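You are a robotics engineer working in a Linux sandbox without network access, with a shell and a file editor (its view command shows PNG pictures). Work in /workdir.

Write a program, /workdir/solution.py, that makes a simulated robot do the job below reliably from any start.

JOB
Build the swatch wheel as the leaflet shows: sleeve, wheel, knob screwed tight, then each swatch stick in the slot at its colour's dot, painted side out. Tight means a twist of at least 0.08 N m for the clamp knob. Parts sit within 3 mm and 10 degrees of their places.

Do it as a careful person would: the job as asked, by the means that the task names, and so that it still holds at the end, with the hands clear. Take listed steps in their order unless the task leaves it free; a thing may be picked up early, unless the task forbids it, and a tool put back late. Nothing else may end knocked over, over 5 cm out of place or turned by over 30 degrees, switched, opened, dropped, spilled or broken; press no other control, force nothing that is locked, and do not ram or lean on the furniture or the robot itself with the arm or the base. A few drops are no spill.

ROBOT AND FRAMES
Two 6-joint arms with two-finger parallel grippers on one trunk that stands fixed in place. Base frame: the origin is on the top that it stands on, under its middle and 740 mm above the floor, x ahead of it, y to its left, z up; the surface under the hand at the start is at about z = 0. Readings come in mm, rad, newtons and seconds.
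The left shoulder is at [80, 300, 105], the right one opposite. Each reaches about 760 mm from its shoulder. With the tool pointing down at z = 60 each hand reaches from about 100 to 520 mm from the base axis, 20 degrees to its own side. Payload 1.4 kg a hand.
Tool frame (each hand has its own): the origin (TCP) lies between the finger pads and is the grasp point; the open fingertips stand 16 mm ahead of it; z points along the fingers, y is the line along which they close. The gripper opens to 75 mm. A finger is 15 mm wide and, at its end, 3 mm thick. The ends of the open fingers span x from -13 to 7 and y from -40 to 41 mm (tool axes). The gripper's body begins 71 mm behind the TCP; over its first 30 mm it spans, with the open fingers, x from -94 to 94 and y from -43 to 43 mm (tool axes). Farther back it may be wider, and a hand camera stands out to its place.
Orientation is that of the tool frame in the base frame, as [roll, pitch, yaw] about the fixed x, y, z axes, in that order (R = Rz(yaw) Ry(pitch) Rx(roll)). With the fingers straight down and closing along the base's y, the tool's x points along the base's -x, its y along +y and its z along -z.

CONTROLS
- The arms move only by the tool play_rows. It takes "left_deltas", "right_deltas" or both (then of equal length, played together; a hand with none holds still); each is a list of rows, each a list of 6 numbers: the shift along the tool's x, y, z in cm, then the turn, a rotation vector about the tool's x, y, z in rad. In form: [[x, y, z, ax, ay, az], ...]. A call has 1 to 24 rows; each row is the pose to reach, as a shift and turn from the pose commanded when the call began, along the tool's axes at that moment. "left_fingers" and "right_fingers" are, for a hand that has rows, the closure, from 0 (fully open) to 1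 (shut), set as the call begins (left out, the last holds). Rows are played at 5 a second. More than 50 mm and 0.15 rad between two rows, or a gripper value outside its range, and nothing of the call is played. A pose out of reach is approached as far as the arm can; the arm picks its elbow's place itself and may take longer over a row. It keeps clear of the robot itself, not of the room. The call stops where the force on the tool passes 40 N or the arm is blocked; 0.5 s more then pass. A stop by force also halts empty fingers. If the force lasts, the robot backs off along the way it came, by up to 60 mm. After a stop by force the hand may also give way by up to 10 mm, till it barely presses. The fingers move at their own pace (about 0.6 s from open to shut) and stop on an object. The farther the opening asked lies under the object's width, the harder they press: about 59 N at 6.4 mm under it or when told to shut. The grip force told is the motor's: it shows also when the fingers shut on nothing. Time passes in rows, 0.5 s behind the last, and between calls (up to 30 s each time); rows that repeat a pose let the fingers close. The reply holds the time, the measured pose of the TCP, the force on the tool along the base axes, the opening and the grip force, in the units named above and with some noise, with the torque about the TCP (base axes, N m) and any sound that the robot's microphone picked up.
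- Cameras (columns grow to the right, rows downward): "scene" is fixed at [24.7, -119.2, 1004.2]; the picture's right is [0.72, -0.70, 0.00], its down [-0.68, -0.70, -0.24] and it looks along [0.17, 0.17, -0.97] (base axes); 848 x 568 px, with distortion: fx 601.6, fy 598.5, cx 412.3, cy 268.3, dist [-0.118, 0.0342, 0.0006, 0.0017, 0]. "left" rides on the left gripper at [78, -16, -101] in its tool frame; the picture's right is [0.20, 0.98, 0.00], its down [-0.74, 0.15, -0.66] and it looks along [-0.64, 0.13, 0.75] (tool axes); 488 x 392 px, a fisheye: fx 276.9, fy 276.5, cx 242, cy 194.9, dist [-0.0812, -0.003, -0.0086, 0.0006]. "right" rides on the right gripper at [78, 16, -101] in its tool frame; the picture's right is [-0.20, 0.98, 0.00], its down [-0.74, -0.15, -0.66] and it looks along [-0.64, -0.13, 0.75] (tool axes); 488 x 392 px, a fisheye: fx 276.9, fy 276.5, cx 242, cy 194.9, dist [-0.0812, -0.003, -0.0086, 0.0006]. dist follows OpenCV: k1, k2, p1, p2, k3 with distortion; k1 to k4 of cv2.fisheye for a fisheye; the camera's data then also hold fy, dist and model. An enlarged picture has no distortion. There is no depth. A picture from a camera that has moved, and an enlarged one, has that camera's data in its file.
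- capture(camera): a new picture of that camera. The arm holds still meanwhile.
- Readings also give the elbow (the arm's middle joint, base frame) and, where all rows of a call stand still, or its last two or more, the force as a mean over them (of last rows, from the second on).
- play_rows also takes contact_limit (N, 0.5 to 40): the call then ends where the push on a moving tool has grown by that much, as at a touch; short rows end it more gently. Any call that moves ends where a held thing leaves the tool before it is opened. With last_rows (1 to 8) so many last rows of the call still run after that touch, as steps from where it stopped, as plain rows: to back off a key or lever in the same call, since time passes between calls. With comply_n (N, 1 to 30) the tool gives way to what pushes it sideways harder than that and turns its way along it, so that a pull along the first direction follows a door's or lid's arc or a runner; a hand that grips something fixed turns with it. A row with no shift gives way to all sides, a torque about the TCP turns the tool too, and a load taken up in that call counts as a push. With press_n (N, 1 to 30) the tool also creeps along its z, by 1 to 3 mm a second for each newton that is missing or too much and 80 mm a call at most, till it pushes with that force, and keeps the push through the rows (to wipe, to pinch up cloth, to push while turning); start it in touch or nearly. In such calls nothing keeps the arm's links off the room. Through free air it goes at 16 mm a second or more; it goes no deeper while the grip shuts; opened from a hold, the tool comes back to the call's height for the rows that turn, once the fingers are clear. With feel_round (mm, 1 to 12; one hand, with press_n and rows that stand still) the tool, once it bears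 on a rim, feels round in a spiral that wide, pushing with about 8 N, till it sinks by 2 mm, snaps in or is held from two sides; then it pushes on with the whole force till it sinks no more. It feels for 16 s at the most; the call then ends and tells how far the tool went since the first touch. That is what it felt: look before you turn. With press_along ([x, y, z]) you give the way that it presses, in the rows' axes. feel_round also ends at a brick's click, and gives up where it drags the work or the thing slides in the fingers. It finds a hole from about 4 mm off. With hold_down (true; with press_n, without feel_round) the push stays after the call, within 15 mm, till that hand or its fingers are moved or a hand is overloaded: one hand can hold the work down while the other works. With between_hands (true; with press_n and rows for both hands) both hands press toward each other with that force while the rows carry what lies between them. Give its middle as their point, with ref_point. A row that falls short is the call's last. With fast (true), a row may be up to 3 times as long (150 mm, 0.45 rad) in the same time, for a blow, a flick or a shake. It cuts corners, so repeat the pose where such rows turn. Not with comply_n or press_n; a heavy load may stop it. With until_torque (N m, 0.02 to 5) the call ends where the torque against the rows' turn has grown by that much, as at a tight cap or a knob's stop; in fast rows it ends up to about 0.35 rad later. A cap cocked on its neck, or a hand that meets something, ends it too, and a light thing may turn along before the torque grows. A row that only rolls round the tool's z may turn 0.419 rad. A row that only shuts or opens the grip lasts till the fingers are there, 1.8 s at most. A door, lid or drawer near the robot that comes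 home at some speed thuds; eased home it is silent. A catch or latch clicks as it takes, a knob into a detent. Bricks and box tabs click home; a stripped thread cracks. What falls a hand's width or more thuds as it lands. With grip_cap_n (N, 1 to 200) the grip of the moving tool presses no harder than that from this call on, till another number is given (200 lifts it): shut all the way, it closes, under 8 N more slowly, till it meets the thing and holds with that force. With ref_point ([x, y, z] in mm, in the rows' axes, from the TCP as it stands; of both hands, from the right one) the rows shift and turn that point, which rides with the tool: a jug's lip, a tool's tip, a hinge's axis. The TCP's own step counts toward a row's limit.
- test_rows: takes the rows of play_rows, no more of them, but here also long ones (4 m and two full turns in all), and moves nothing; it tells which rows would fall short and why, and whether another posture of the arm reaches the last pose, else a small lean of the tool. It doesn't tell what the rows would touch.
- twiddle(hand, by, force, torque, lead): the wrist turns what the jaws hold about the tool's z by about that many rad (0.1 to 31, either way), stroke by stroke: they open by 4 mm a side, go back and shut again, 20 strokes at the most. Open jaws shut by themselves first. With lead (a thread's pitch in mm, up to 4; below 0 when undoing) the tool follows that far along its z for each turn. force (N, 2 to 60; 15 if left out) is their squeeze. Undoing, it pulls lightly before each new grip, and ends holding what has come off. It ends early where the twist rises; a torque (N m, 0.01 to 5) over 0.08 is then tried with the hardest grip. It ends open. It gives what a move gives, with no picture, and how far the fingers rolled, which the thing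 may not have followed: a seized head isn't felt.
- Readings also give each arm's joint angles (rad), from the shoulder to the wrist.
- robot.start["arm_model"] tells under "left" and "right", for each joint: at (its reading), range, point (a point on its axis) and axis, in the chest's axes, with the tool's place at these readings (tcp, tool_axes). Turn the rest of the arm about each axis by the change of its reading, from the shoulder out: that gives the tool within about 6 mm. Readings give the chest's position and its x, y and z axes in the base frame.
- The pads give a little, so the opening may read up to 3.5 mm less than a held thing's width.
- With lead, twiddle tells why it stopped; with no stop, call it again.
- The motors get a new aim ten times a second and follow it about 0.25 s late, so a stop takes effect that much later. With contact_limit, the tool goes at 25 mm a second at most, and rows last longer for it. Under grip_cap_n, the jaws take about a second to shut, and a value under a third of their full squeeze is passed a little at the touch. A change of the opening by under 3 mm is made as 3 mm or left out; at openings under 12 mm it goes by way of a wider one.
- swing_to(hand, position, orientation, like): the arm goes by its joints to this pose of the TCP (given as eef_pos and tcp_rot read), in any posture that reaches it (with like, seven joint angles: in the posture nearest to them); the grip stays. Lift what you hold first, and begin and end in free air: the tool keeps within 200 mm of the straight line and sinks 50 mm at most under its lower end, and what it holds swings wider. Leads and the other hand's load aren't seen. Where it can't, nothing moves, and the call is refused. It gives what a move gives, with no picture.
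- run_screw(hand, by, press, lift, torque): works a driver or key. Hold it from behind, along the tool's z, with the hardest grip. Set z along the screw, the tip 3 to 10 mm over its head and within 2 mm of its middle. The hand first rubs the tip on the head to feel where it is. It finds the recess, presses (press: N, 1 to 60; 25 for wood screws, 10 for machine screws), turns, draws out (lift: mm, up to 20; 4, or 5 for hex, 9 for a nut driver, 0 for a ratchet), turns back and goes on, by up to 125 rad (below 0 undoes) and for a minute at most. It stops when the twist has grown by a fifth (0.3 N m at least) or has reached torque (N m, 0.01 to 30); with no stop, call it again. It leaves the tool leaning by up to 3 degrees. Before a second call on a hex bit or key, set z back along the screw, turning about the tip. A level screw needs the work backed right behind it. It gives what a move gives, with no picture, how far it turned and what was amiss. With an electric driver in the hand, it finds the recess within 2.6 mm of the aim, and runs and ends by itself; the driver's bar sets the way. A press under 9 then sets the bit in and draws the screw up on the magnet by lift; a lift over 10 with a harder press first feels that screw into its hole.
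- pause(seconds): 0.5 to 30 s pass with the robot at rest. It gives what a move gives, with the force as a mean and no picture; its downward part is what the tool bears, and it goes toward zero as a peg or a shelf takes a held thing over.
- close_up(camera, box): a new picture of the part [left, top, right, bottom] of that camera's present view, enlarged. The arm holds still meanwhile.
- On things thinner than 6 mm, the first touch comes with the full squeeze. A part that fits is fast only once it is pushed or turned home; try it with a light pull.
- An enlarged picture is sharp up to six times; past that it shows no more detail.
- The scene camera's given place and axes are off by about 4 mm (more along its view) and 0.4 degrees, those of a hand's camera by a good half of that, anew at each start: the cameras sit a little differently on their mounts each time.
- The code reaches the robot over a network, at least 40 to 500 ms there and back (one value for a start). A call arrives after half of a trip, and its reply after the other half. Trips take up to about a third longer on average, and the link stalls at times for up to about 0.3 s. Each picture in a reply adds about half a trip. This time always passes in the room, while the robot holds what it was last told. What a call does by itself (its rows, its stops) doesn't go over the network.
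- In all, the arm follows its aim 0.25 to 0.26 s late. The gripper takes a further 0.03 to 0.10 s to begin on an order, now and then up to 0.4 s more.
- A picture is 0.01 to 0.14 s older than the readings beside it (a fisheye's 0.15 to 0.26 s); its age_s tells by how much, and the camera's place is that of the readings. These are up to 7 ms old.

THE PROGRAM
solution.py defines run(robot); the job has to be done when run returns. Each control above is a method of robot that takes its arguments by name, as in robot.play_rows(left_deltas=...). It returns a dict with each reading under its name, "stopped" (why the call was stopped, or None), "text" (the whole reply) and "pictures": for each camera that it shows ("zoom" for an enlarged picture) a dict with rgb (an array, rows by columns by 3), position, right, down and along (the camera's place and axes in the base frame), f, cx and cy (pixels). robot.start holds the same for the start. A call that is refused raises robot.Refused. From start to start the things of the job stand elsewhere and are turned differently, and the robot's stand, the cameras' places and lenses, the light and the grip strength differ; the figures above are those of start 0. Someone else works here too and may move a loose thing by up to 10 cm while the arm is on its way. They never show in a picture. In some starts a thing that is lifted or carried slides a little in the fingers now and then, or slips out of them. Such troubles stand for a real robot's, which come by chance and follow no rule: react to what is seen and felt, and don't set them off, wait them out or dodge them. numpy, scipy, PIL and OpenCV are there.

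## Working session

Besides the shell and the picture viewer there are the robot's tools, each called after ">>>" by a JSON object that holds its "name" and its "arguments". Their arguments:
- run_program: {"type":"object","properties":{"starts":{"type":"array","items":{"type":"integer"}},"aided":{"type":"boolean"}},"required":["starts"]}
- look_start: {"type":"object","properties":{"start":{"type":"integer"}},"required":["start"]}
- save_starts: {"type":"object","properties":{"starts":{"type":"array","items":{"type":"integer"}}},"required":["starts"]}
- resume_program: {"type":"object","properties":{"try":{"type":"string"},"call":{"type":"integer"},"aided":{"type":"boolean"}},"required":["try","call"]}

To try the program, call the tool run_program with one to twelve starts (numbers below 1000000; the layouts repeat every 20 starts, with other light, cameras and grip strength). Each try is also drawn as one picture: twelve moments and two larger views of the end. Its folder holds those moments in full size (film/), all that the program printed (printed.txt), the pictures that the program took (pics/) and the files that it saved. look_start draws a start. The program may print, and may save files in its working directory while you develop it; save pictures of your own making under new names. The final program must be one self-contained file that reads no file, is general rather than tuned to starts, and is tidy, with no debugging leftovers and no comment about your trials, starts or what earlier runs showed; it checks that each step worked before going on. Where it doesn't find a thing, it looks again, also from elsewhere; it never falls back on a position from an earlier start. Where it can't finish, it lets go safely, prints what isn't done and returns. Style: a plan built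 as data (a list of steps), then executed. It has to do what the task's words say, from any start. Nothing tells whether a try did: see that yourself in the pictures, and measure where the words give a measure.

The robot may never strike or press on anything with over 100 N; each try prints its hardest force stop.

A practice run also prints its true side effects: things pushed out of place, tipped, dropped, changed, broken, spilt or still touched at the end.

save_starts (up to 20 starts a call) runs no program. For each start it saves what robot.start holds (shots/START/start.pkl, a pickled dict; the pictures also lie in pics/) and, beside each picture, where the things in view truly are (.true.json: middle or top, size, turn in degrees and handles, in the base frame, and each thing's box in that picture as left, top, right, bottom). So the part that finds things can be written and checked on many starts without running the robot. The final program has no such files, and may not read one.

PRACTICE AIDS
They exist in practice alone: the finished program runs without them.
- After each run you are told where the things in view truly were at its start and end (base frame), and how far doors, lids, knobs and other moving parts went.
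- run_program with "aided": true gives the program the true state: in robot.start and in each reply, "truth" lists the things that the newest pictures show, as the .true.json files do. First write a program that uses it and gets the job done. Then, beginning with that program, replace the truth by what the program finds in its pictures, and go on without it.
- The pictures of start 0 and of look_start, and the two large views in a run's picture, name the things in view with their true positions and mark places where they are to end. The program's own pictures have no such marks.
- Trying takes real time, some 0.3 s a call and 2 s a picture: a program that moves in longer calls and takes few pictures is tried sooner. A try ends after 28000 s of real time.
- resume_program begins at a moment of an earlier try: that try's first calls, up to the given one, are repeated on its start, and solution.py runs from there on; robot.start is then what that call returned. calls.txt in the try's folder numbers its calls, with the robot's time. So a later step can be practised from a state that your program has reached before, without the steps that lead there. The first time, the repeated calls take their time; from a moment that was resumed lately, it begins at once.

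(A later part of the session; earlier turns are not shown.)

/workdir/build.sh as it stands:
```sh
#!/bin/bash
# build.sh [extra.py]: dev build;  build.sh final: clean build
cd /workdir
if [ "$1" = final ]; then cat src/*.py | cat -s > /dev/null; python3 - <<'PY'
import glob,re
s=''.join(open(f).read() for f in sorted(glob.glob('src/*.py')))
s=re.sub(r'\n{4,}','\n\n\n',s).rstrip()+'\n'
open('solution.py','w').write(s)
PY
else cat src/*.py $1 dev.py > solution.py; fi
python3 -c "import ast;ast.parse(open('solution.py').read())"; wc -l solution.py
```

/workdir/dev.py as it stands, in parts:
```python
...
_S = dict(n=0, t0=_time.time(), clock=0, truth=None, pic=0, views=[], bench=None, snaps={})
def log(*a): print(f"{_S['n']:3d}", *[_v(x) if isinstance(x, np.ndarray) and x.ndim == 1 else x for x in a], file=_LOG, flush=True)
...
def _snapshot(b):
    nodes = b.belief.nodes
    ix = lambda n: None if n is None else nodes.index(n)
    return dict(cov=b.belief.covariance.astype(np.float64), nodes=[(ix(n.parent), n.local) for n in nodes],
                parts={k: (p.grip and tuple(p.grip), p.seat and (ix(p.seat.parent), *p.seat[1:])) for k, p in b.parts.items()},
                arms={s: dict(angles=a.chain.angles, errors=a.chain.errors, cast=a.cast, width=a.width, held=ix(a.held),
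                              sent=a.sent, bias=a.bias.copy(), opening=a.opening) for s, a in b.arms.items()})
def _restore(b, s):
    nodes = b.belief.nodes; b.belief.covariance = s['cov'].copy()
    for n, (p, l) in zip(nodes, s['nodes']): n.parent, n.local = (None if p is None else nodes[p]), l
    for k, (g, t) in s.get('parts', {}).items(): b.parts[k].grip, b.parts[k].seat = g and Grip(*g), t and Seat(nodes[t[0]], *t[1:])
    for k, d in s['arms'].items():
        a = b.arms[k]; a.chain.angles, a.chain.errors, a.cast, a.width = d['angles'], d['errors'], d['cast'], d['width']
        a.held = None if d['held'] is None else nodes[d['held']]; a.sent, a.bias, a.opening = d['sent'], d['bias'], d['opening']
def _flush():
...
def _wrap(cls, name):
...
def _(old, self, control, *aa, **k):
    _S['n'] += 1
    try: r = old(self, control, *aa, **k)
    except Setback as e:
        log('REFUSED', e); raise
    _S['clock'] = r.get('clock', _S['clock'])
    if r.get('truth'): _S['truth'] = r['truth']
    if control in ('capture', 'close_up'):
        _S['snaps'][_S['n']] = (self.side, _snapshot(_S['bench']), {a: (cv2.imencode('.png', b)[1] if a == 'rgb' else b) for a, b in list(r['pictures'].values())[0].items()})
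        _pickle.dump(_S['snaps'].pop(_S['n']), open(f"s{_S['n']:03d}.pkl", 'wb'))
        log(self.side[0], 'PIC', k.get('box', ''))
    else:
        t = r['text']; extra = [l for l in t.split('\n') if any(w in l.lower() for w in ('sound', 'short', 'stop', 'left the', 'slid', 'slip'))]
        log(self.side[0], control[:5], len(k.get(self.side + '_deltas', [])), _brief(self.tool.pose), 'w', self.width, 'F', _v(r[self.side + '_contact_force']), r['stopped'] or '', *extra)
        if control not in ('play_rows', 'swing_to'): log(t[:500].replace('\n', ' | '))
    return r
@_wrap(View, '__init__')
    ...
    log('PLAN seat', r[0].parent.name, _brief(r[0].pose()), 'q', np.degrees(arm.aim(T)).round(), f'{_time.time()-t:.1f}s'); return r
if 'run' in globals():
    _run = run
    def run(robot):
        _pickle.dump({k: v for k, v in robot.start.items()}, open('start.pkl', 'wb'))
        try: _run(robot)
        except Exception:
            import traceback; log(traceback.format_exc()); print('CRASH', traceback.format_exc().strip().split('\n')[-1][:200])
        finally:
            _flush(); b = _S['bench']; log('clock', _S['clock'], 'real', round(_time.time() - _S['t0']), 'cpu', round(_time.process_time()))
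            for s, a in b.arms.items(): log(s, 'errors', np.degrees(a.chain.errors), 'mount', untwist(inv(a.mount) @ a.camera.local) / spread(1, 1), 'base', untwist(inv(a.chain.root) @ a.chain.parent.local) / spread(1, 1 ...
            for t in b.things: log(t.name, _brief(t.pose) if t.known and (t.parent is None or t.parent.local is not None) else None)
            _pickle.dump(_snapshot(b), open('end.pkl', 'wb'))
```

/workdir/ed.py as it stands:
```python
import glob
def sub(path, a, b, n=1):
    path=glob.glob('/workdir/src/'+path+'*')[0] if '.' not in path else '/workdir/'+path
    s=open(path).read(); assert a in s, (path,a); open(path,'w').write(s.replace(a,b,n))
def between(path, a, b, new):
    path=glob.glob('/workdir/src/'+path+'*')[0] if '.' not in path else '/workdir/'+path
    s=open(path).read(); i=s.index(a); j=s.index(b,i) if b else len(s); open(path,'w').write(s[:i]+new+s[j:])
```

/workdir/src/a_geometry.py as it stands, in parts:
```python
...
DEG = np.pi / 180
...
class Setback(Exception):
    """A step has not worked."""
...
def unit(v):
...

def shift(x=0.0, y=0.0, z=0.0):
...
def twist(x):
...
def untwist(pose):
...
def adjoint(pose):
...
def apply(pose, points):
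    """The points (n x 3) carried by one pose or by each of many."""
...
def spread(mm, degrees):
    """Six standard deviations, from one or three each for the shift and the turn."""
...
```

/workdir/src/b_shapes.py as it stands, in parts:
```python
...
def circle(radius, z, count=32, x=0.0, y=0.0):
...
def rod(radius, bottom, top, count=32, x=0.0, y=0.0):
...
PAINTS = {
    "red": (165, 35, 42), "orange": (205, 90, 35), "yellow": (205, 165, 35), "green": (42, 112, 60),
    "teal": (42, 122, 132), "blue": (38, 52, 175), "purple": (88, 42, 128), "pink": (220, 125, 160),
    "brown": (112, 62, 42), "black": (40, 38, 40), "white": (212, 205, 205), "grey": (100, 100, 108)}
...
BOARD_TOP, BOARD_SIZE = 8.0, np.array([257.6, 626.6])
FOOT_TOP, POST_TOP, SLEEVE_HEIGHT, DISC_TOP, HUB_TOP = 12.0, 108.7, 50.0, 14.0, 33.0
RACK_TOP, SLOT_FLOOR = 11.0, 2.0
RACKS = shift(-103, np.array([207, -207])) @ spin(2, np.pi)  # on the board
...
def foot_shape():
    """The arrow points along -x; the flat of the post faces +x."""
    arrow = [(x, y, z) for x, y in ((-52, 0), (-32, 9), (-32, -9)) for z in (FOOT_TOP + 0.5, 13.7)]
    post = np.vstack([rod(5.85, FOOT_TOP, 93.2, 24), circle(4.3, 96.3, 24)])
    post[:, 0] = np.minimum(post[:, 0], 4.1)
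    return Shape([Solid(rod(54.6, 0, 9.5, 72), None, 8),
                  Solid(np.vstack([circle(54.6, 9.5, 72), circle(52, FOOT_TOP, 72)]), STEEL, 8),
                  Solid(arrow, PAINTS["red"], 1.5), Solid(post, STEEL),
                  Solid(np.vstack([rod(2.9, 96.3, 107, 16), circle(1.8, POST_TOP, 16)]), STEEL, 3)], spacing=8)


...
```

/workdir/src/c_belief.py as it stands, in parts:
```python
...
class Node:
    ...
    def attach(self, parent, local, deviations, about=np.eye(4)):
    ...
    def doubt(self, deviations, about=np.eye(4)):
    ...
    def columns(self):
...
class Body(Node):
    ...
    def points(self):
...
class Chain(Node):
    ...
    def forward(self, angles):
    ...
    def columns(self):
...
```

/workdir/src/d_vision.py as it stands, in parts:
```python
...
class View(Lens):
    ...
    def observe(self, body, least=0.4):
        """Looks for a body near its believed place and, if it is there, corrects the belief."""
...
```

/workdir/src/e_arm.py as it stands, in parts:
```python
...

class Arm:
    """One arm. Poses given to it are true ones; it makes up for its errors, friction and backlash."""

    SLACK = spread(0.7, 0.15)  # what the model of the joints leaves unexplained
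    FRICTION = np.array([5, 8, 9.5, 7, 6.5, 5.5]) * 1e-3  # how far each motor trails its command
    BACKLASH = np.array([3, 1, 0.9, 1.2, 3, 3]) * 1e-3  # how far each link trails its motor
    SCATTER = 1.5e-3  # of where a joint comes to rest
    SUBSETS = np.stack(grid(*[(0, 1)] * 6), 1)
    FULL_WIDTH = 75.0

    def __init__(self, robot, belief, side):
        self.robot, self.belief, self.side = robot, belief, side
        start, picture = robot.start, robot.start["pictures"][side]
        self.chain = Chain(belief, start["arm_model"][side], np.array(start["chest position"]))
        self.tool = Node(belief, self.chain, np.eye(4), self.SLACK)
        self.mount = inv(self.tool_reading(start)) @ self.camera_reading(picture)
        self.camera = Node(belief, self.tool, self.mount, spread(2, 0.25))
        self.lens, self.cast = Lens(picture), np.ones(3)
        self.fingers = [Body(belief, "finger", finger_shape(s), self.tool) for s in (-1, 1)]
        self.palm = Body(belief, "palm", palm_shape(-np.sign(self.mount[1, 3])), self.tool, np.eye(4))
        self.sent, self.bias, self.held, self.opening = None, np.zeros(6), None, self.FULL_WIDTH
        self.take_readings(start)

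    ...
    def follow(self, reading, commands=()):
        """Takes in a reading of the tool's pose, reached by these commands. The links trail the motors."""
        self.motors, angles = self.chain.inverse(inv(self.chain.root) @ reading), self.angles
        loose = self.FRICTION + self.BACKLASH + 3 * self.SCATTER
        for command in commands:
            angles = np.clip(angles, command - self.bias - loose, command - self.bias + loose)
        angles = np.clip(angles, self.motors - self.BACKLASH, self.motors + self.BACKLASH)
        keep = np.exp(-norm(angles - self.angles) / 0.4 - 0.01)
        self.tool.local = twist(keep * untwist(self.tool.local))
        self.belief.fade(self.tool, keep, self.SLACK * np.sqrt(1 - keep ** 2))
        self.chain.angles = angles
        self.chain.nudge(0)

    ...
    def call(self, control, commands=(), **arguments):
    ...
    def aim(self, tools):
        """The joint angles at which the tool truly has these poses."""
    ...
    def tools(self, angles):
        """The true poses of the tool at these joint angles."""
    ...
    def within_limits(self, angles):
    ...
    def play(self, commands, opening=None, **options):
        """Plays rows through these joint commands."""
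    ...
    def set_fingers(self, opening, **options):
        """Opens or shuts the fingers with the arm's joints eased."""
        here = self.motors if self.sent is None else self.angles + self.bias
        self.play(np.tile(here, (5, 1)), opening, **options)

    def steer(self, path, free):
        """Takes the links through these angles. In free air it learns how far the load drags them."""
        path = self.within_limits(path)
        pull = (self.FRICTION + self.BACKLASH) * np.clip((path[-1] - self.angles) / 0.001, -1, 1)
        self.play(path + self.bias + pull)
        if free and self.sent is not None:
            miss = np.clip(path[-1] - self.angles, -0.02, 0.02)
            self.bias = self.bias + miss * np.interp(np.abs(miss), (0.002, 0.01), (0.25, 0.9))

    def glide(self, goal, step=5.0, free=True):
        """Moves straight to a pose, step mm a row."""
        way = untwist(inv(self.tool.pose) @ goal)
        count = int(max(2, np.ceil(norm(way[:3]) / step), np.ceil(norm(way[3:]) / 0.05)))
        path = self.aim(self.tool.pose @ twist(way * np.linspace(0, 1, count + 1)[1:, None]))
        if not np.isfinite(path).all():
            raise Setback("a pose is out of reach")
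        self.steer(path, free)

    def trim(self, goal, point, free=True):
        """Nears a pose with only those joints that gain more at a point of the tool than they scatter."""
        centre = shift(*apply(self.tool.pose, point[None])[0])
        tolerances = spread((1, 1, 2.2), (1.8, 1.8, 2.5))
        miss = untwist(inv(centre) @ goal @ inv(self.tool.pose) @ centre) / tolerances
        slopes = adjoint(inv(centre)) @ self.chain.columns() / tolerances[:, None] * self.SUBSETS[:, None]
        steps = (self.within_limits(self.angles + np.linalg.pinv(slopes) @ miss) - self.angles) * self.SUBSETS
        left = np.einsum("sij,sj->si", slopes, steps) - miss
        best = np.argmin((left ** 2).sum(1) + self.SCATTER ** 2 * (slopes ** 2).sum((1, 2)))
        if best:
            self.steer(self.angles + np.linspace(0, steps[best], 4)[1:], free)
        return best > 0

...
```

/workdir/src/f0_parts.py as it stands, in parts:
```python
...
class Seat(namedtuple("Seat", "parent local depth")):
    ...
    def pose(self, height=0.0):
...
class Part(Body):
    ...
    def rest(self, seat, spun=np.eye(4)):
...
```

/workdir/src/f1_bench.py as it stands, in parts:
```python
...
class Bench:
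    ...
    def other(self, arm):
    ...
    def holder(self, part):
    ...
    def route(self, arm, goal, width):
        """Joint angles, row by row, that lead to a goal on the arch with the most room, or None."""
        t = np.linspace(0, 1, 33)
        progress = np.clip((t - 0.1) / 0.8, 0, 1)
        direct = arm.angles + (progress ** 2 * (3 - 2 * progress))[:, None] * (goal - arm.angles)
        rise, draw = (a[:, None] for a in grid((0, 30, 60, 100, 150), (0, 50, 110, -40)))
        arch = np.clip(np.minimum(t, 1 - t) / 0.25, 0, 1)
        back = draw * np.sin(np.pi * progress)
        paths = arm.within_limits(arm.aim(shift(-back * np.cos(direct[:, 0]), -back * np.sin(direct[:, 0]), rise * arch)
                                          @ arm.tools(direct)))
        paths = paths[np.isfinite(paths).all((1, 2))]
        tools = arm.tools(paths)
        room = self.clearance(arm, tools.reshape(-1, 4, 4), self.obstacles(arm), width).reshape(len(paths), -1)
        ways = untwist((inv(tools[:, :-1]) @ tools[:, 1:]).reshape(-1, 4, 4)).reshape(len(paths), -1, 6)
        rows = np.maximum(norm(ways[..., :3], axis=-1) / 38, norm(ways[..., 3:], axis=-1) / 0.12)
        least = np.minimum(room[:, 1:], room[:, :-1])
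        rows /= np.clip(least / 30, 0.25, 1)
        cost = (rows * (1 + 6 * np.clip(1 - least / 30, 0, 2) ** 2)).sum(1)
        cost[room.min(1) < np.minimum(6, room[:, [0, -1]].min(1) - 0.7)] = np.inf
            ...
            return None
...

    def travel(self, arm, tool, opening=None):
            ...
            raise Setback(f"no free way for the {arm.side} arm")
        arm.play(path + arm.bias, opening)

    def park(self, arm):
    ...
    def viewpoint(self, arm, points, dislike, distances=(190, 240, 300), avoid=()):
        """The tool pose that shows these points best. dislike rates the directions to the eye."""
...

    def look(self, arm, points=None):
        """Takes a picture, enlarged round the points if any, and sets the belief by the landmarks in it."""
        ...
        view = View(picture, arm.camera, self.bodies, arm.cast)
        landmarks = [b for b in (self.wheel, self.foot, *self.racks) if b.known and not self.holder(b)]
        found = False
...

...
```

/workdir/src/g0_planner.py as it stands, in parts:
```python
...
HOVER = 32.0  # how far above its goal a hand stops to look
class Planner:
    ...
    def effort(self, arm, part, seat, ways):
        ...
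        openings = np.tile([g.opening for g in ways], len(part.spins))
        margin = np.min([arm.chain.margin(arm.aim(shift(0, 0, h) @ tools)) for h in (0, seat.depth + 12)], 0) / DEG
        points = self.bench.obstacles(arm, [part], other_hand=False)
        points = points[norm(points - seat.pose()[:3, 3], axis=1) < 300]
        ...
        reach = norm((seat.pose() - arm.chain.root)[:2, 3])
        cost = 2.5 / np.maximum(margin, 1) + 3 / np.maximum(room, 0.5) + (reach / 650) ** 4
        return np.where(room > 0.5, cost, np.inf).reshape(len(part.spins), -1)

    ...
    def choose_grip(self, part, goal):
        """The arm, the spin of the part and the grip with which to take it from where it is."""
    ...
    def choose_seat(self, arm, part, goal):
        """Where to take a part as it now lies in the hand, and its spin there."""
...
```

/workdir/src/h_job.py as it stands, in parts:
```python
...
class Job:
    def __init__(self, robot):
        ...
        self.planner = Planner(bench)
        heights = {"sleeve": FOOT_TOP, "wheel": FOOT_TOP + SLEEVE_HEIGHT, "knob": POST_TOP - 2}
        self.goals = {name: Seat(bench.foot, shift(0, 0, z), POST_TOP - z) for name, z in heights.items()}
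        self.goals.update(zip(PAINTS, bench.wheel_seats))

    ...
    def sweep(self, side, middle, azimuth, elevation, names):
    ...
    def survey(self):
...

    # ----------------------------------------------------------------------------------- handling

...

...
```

View /workdir/tmp/m.png

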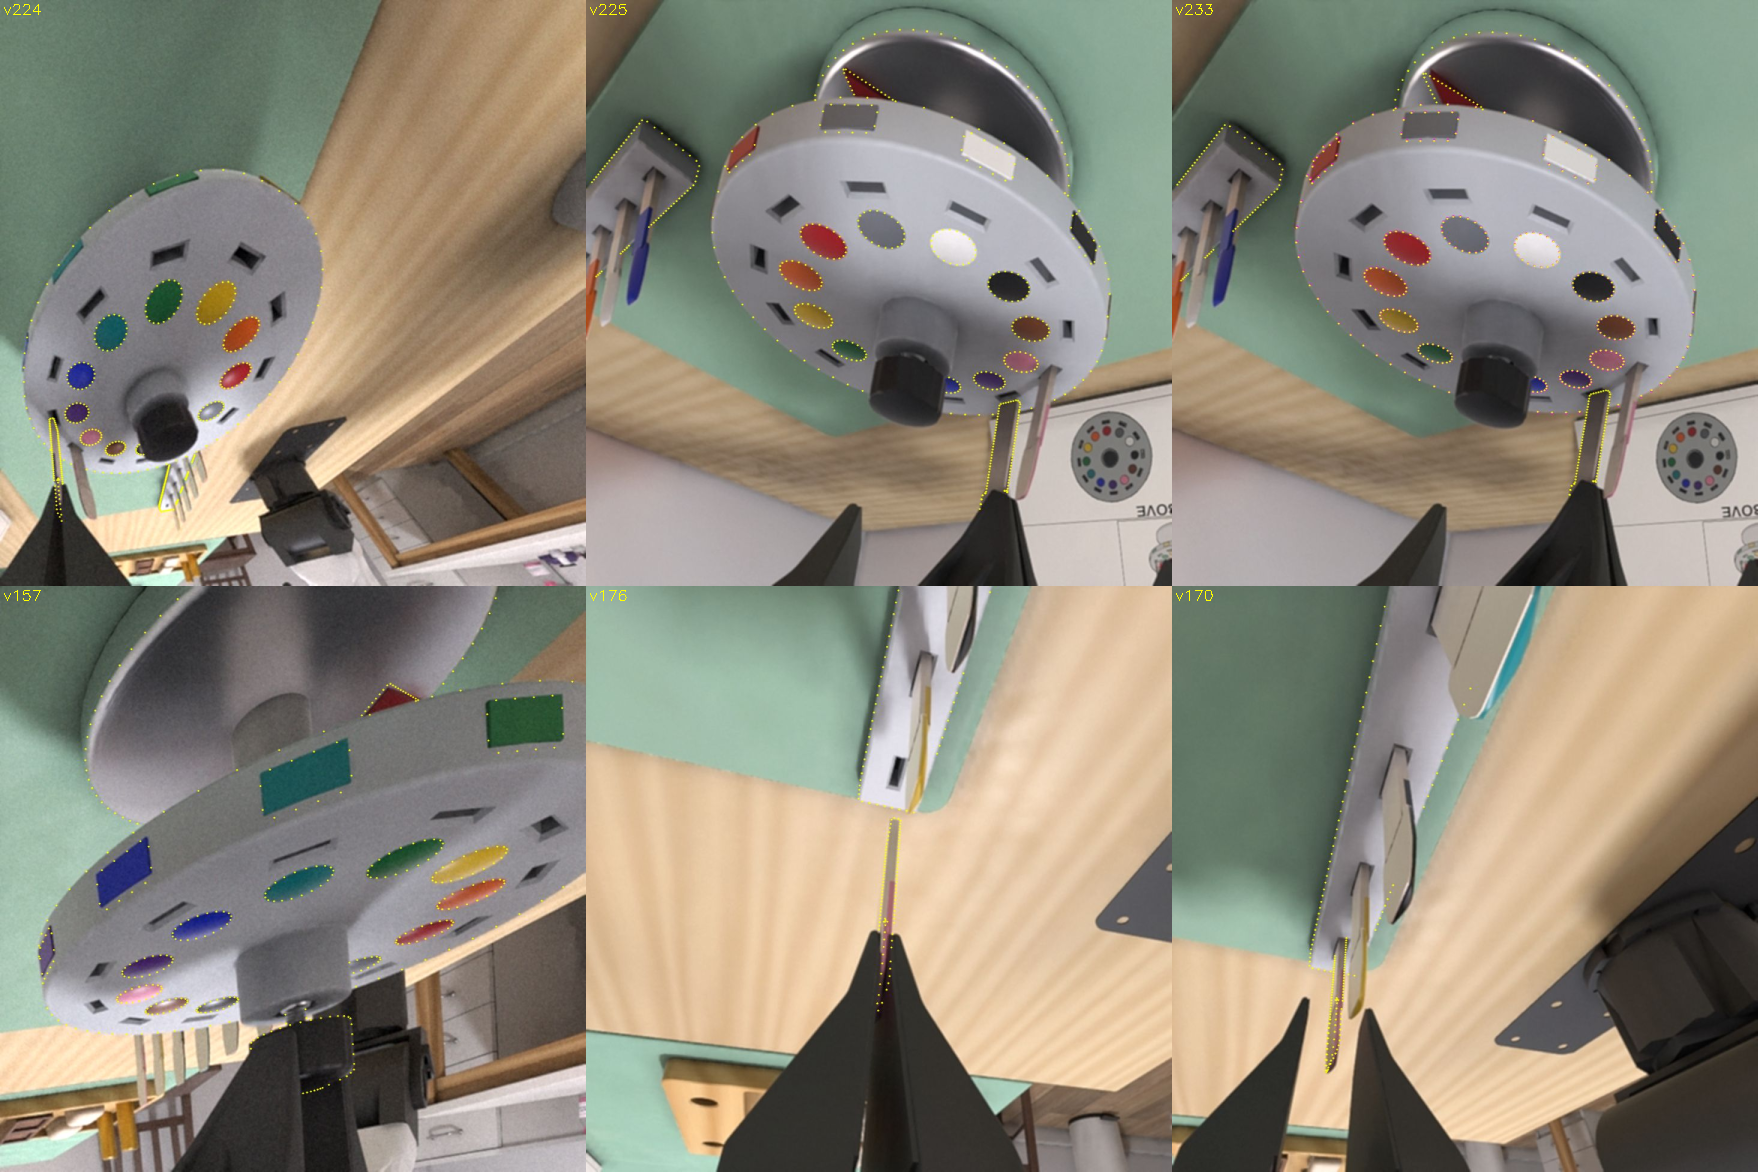

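```bash
cd /workdir && python3 - <<'E'
from ed import *
sub('b_','= 12.0, 108.7, 50.0, 14.0, 33.0','= 14.0, 110.0, 50.0, 14.0, 34.0')
sub('b_','RACK_TOP, SLOT_FLOOR = 11.0, 2.0','RACK_TOP, SLOT_FLOOR, KNOB_PLAY = 11.0, 3.0, 7.0  # the knob slips this far over the post unscrewed')
sub('b_','(FOOT_TOP + 0.5, 13.7)','(FOOT_TOP + 0.5, 15)')
sub('b_','rod(5.85, FOOT_TOP, 93.2, 24), circle(4.3, 96.3, 24)','rod(5.85, FOOT_TOP, 94.5, 24), circle(4.3, 97.6, 24)')
sub('b_','rod(54.6, 0, 9.5, 72)','rod(54.6, 0, 11, 72)')
sub('b_','circle(54.6, 9.5, 72)','circle(54.6, 11, 72)')
sub('b_','rod(2.9, 96.3, 107, 16)','rod(2.9, 97.6, 108.3, 16)')
sub('e_','''class Arm:
    """One arm.''','''class Drag:
    """How far each motor rests behind its command: a bias from the load, plus friction either way."""

    FRICTION = np.array([5, 8, 9.5, 7, 6.5, 5.5]) * 1e-3
    PRIOR = np.diag([4e-3, 2e-3]) ** 2
    SCATTER = 2e-3

    def __init__(self):
        self.state, self.covariance = np.c_[np.zeros(6), self.FRICTION], np.tile(self.PRIOR, (6, 1, 1))
        self.bias, self.friction = self.state.T

    def fade(self, keep):
        self.covariance = keep ** 2 * self.covariance + (1 - keep ** 2) * self.PRIOR
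        self.friction += (1 - keep) * 0.3 * (self.FRICTION - self.friction)

    def learn(self, senses, gaps):
        """Takes in the gaps left by joints that have turned in these senses (1, -1, or 0 for none)."""
        slopes = np.c_[np.abs(senses), senses]
        shared = np.einsum("jab,jb->ja", self.covariance, slopes)
        gain = shared / ((slopes * shared).sum(1, keepdims=True) + self.SCATTER ** 2)
        self.state += gain * np.clip(gaps - (slopes * self.state).sum(1), -0.02, 0.02)[:, None]
        self.covariance -= gain[:, :, None] * shared[:, None]


class Arm:
    """One arm.''')
sub('e_','''    FRICTION = np.array([5, 8, 9.5, 7, 6.5, 5.5]) * 1e-3  # how far each motor trails its command
''','')
sub('e_','''    SCATTER = 1.5e-3  # of where a joint comes to rest
''','')
sub('e_','self.sent, self.bias, self.held, self.opening = None, np.zeros(6), None, self.FULL_WIDTH','self.drag, self.sent, self.held, self.opening = Drag(), None, None, self.FULL_WIDTH')
sub('e_','''        loose = self.FRICTION + self.BACKLASH + 3 * self.SCATTER
        for command in commands:
            angles = np.clip(angles, command - self.bias - loose, command - self.bias + loose)
''','''        loose = self.drag.friction + self.BACKLASH + 3 * Drag.SCATTER
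        for command in commands:
            angles = np.clip(angles, command - self.drag.bias - loose, command - self.drag.bias + loose)
''')
sub('e_','''        self.chain.angles = angles
''','''        self.drag.fade(keep)
        self.chain.angles = angles
''')
sub('e_','self.angles + self.bias\n        self.play(np.tile(here, (5, 1))','self.angles + self.drag.bias\n        self.play(np.tile(here, (4, 1))')
between('e_','    def steer(','    def glide','''    def steer(self, path, free):
        """Takes the links through these angles. In free air it learns the drag on the joints."""
        path, before = self.within_limits(path), self.angles
        meant = np.clip((path[-1] - before) / 0.001, -1, 1)
        self.play(path + self.drag.bias + meant * (self.drag.friction + self.BACKLASH))
        if free and self.sent is not None:
            moved = np.abs(self.angles - before) > 0.0007
            senses = np.where(moved, np.sign(self.angles - before), np.trunc(meant))
            self.drag.learn(senses, self.sent - self.motors + ~moved * senses * Drag.SCATTER)

''')
between('e_','    def trim(',None,'''    def trim(self, goal, point, tolerance):
        """Nears a pose with only those joints that gain more at a point of the tool than they scatter."""
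        centre = shift(*apply(self.tool.pose, point[None])[0])
        scales = spread((1, 1, 2.5), (2, 2, 3))
        miss = untwist(inv(centre) @ goal @ inv(self.tool.pose) @ centre) / scales
        slopes = adjoint(inv(centre)) @ self.chain.columns() / scales[:, None] * self.SUBSETS[:, None]
        steps = (self.within_limits(self.angles + np.linalg.pinv(slopes) @ miss) - self.angles) * self.SUBSETS
        left = np.einsum("sij,sj->si", slopes, steps) - miss
        costs = (left ** 2).sum(1) + Drag.SCATTER ** 2 * (slopes ** 2).sum((1, 2))
        if costs[0] - costs.min() < tolerance ** 2:
            return False
        self.steer(self.angles + np.linspace(0, steps[np.argmin(costs)], 3)[1:], True)
        return True

    def settle(self, goal, point, tolerance, tries=5):
        """Comes to a pose, judged at a point of the tool, until a further try promises too little."""
        if norm(untwist(inv(self.tool.pose) @ goal) / spread(5, 3)) > 1:
            self.glide(goal)
        for _ in range(tries):
            if not self.trim(goal, point, tolerance):
                break

    def nodded(self, angles, drop):
        """These angles with the shoulder alone turned so that the hand sinks by drop."""
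        return angles + np.eye(6)[1] * drop / (norm(self.chain.forward(angles)[:2, 3]) - self.chain.offset)
''')
sub('f1','arm.play(path + arm.bias, opening)','arm.play(path + arm.drag.bias, opening)')
sub('f1','axis=-1) / 38, norm(ways[..., 3:], axis=-1) / 0.12)','axis=-1) / 44, norm(ways[..., 3:], axis=-1) / 0.135)')
sub('g0','''        margin = np.min([arm.chain.margin(arm.aim(shift(0, 0, h) @ tools)) for h in (0, seat.depth + 12)], 0) / DEG
''','''        angles = arm.aim(shift(0, 0, np.array([0, seat.depth + 12]))[:, None] @ tools)
        margin = arm.chain.margin(angles).min(0) / DEG
''')
sub('g0',' + (reach / 650) ** 4\n',' + (reach / 650) ** 4 + (angles[0, :, 5] / 5) ** 2\n')
sub('dev.py',"sent=a.sent, bias=a.bias.copy(),","sent=a.sent,")
sub('dev.py',"a.sent, a.bias, a.opening = d['sent'], d['bias'], d['opening']","a.sent, a.opening = d['sent'], d['opening']")
sub('dev.py',"    _S['clock'] = r.get(","    if control == 'play_rows': _S.setdefault('moves', []).append((_S['n'], self.side, _S.get('mode'), self.held and self.held.name, aa[0], self.motors, self.angles, self.drag.state.copy()))\n    _S['clock'] = r.get(")
sub('dev.py',"if 'run' in globals():","""@_wrap(Arm, 'steer')
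def _(old, self, path, free):
    _S['mode'] = 'free' if free else 'touch'
    try: old(self, path, free)
    finally: _S['mode'] = None
if 'run' in globals():""")
sub('dev.py',"            _pickle.dump(_snapshot(b), open('end.pkl', 'wb'))","            _pickle.dump(_snapshot(b), open('end.pkl', 'wb')); _pickle.dump(_S.get('moves'), open('moves.pkl', 'wb'))")
sub('dev.py',"log(t[:500].replace('\\n', ' | '))","log(' | '.join(l for l in t.split('\\n') if not l.startswith(('left_', 'right_', 'chest'))))")

between('h_','        heights = {"sleeve"','        self.goals = ','''        heights = {"sleeve": FOOT_TOP, "wheel": FOOT_TOP + SLEEVE_HEIGHT, "knob": POST_TOP - KNOB_PLAY}
''')
between('h_','    # ----------------------------------------------------------------------------------- handling',None,'''    def find(self, part):
        """Looks for a part that is not where it was, first round where it was last seen."""
        bench = self.bench
        x, y = np.clip(self.last_seen[part.name][:2], (200, -300), (430, 330))
        near, far = ("left", "right") if y > 0 else ("right", "left")
        aside = np.sign(y) * 70
        views = [(near, (x, y), 180, 65), (near, (x, y), 180 - aside, 55), (far, (x, y), 180 + aside, 55),
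                 *((side, (330, s * y), 180, 65) for y in (60, 230) for side, s in (("left", 1), ("right", -1)))]
        for view in views:
            try:
                self.sweep(*view, [part.name])
            except Setback as e:
                log('SETBACK in find', e)
                continue
            if part.known:
                return
        raise Setback(f"the {part.name} is not to be seen")

    def lose(self, part, reason):
        self.last_seen[part.name] = part.points.mean(0)
        part.local = part.seat = None
        raise Setback(f"the {part.name} {reason}")

    # ----------------------------------------------------------------------------------- handling

    def see(self, arm, part, seat=None):
        """Takes an enlarged picture of a part and of what it is seated in. Tells whether it is there."""
        bodies = [part, seat.parent] if seat and seat.depth else [part]
        view = self.bench.look(arm, np.vstack([body.points for body in bodies]), part)
        if view.observe(part):
            return True
        if not self.bench.holder(part):
            return False
        part.doubt(spread((5, 0.5, 5), (1, 10, 3)), inv(part.local))
        return view.observe(part, 0.55)

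    def holds(self, arm):
        return arm.held and max(1, arm.held.grip.width - 5) < arm.width < arm.held.grip.width + 5

    def pick(self, part, goal):
        bench, seat = self.bench, part.seat
        arm, spun, grip = self.planner.choose_grip(part, goal)
        depth = seat.depth if seat else 0.0
        bench.park(bench.other(arm))
        bench.travel(arm, shift(0, 0, HOVER) @ part.pose @ spun @ grip.pose, grip.opening)
        for _ in range(2):
            if not depth:
                part.doubt(spread((2, 2, 0), (0, 0, 3)))
            if not self.see(arm, part, seat) and not depth:
                self.lose(part, "is not where it was")
            arm.settle(part.pose @ spun @ grip.pose, np.zeros(3), 1.0, 2)
        offset = untwist(inv(arm.tool.pose) @ part.pose @ spun @ grip.pose) * (1, 0, 1, 0, 1, 1)
        arm.set_fingers(0)
        arm.held, part.grip, part.seat = part, grip, None
        part.attach(arm.tool, twist(offset) @ inv(spun @ grip.pose), spread((1, 0.4, 1), (1.5, 2, 2)), spun @ grip.pose)
        if not self.holds(arm):
            raise Setback(f"the fingers missed the {part.name}")
        arm.drag.fade(0)
        arm.glide(shift(0, 0, depth + HOVER - 10) @ arm.tool.pose, 7, free=not depth)

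    def watch(self, arm, part, seat, tool):
        """Brings the other hand's camera to where it sees the part and its seat from another side."""
        bench = self.bench
        watcher, mouth = bench.other(arm), seat.pose(seat.depth)
        sight = unit(arm.camera.pose[:3, 3] - mouth[:3, 3])
        hand = np.vstack([apply(inv(arm.tool.pose), body.points) for body in arm.bodies])
        swept = [apply(shift(0, 0, h) @ tool, hand) for h in np.arange(0, seat.depth + 40, 25)]
        try:
            bench.travel(watcher, bench.viewpoint(
                watcher, apply(mouth, rod(7, 2, 14, 4)),
                lambda eyes: 2 * (eyes @ sight) ** 2 + 2 * (eyes[:, 2] - 0.45) ** 2, avoid=swept), watcher.FULL_WIDTH)
        except Setback as e:
            log('NOWATCHER', e)
            return [arm]
        return [arm, watcher]

    def put(self, arm, goal):
        bench, part = self.bench, arm.held
        seat, spun = self.planner.choose_seat(arm, part, goal)

        def tool(height):
            return seat.pose(height) @ spun @ inv(part.local)

        def offset():
            return untwist(inv(seat.pose() @ spun) @ part.pose)

        def measure(hands):
            return any([self.see(hand, part, seat) for hand in hands])

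        bench.park(bench.other(arm))
        bench.travel(arm, tool(seat.depth + 15))
        part.doubt(spread((1.5, 0.1, 1.5), (0.2, 3, 0.5)), inv(part.local))
        eyes = self.watch(arm, part, seat, tool(0)) if seat.depth else [arm]
        measure(eyes)
        log('hover', offset() / spread(1, 1))
        for attempt in range(4):
            if seat.depth:
                arm.settle(arm.tools(arm.nodded(arm.aim(tool(seat.depth)), -4)), part.local[:3, 3], 1.2, 2)
                measure(eyes)
                arm.settle(arm.tools(arm.nodded(arm.aim(tool(seat.depth)), -4)), part.local[:3, 3], 0.3)
                log('aimed', offset() / spread(1, 1))
                arm.steer(np.linspace(arm.angles, arm.nodded(arm.angles, offset()[2] - seat.depth + 6), 5)[1:], False)
                log('nodded', offset() / spread(1, 1))
            for height in [h for h in seat.depth - np.array([22, 50]) if h > 10] + [-2]:
                if seat.depth and offset()[2] > seat.depth - 2.5:
                    break
                arm.glide(tool(height), 4, free=False)
                log('down', height, offset() / spread(1, 1))
                if offset()[2] > height + 6:
                    break
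            arm.tool.doubt(2 * arm.SLACK)
            part.doubt(spread((0.7, 0.1, 0.7), (0.2, 1.5, 0.5)), inv(part.local))
            measure(eyes)
            log('seated', offset() / spread(1, 1))
            if offset()[2] < 2.5:
                break
            log('BLOCKED')
            arm.glide(tool(seat.depth + 6), free=False)
        else:
            raise Setback(f"the {part.name} does not go in")
        if part.name == "knob" and seat is goal:
            for _ in range(4):
                reply = arm.call("twiddle", hand=arm.side, by=31, force=20, torque=0.16, lead=1.0)
                arm.sent = None
                if reply["stopped"]: break
            seat = self.goals["knob"] = seat._replace(local=shift(0, 0, FOOT_TOP + SLEEVE_HEIGHT + HUB_TOP))
        arm.set_fingers(part.grip.opening)
        arm.held = None
        part.rest(seat, spun)
        arm.drag.fade(0)
        arm.glide(shift(0, 0, HOVER + 5) @ arm.tool.pose, 7)
        part.doubt(spread(1, 1))
        if not measure(eyes[-1:]) and not measure(eyes[:1]):
            log('UNSEEN')
        log('released', offset() / spread(1, 1))

    def recover(self):
        """After a setback: notes what has left the fingers, and lifts the hands out of the work."""
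        for arm in self.bench.arms.values():
            part, dropped = arm.held, arm.held and not self.holds(arm)
            if dropped:
                self.last_seen[part.name] = part.points.mean(0)
                arm.held = part.local = None
                arm.set_fingers(part.grip.opening)
            if arm.tool.pose[2, 3] < 200:
                arm.glide(shift(0, 0, 40) @ arm.tool.pose, 7, free=False)

    def fit(self, name):
        """Brings a part to its place, from wherever it is."""
        bench, part = self.bench, self.bench.parts[name]
        for _ in range(12):
            goal = self.goals[name]
            try:
                if bench.holder(part):
                    self.put(bench.holder(part), goal)
                elif not part.known:
                    self.find(part)
                elif part.seat is goal:
                    return
                else:
                    self.pick(part, goal)
            except Setback as e:
                log('SETBACK', e)
                if 'to be seen' in str(e) or 'no grip' in str(e): break
                try: self.recover()
                except Setback as e: log('SETBACK in recover', e)
        raise Setback(f"the {name} could not be fitted")


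STICK_ORDER = ("pink", "purple", "blue", "teal", "grey", "white", "black", "brown", "green", "yellow", "orange", "red")


def run(robot):
    job = Job(robot); job.survey()
    for n in ('sleeve', 'wheel', 'knob', *STICK_ORDER[:5]):
        log('=====', n)
        try: job.fit(n)
        except Setback as e:
            print(e)
            if n not in PAINTS or job.bench.holder(job.bench.parts[n]): break
''')
sub('h_','        self.goals.update(','        self.last_seen = {}\n        self.goals.update(')
sub('f1','def look(self, arm, points=None):','def look(self, arm, points=None, subject=None):')
sub('f1','if b.known and not self.holder(b)]','if b.known and b is not subject and not self.holder(b)]')
E
./build.sh
```

```text
1498 solution.py
```

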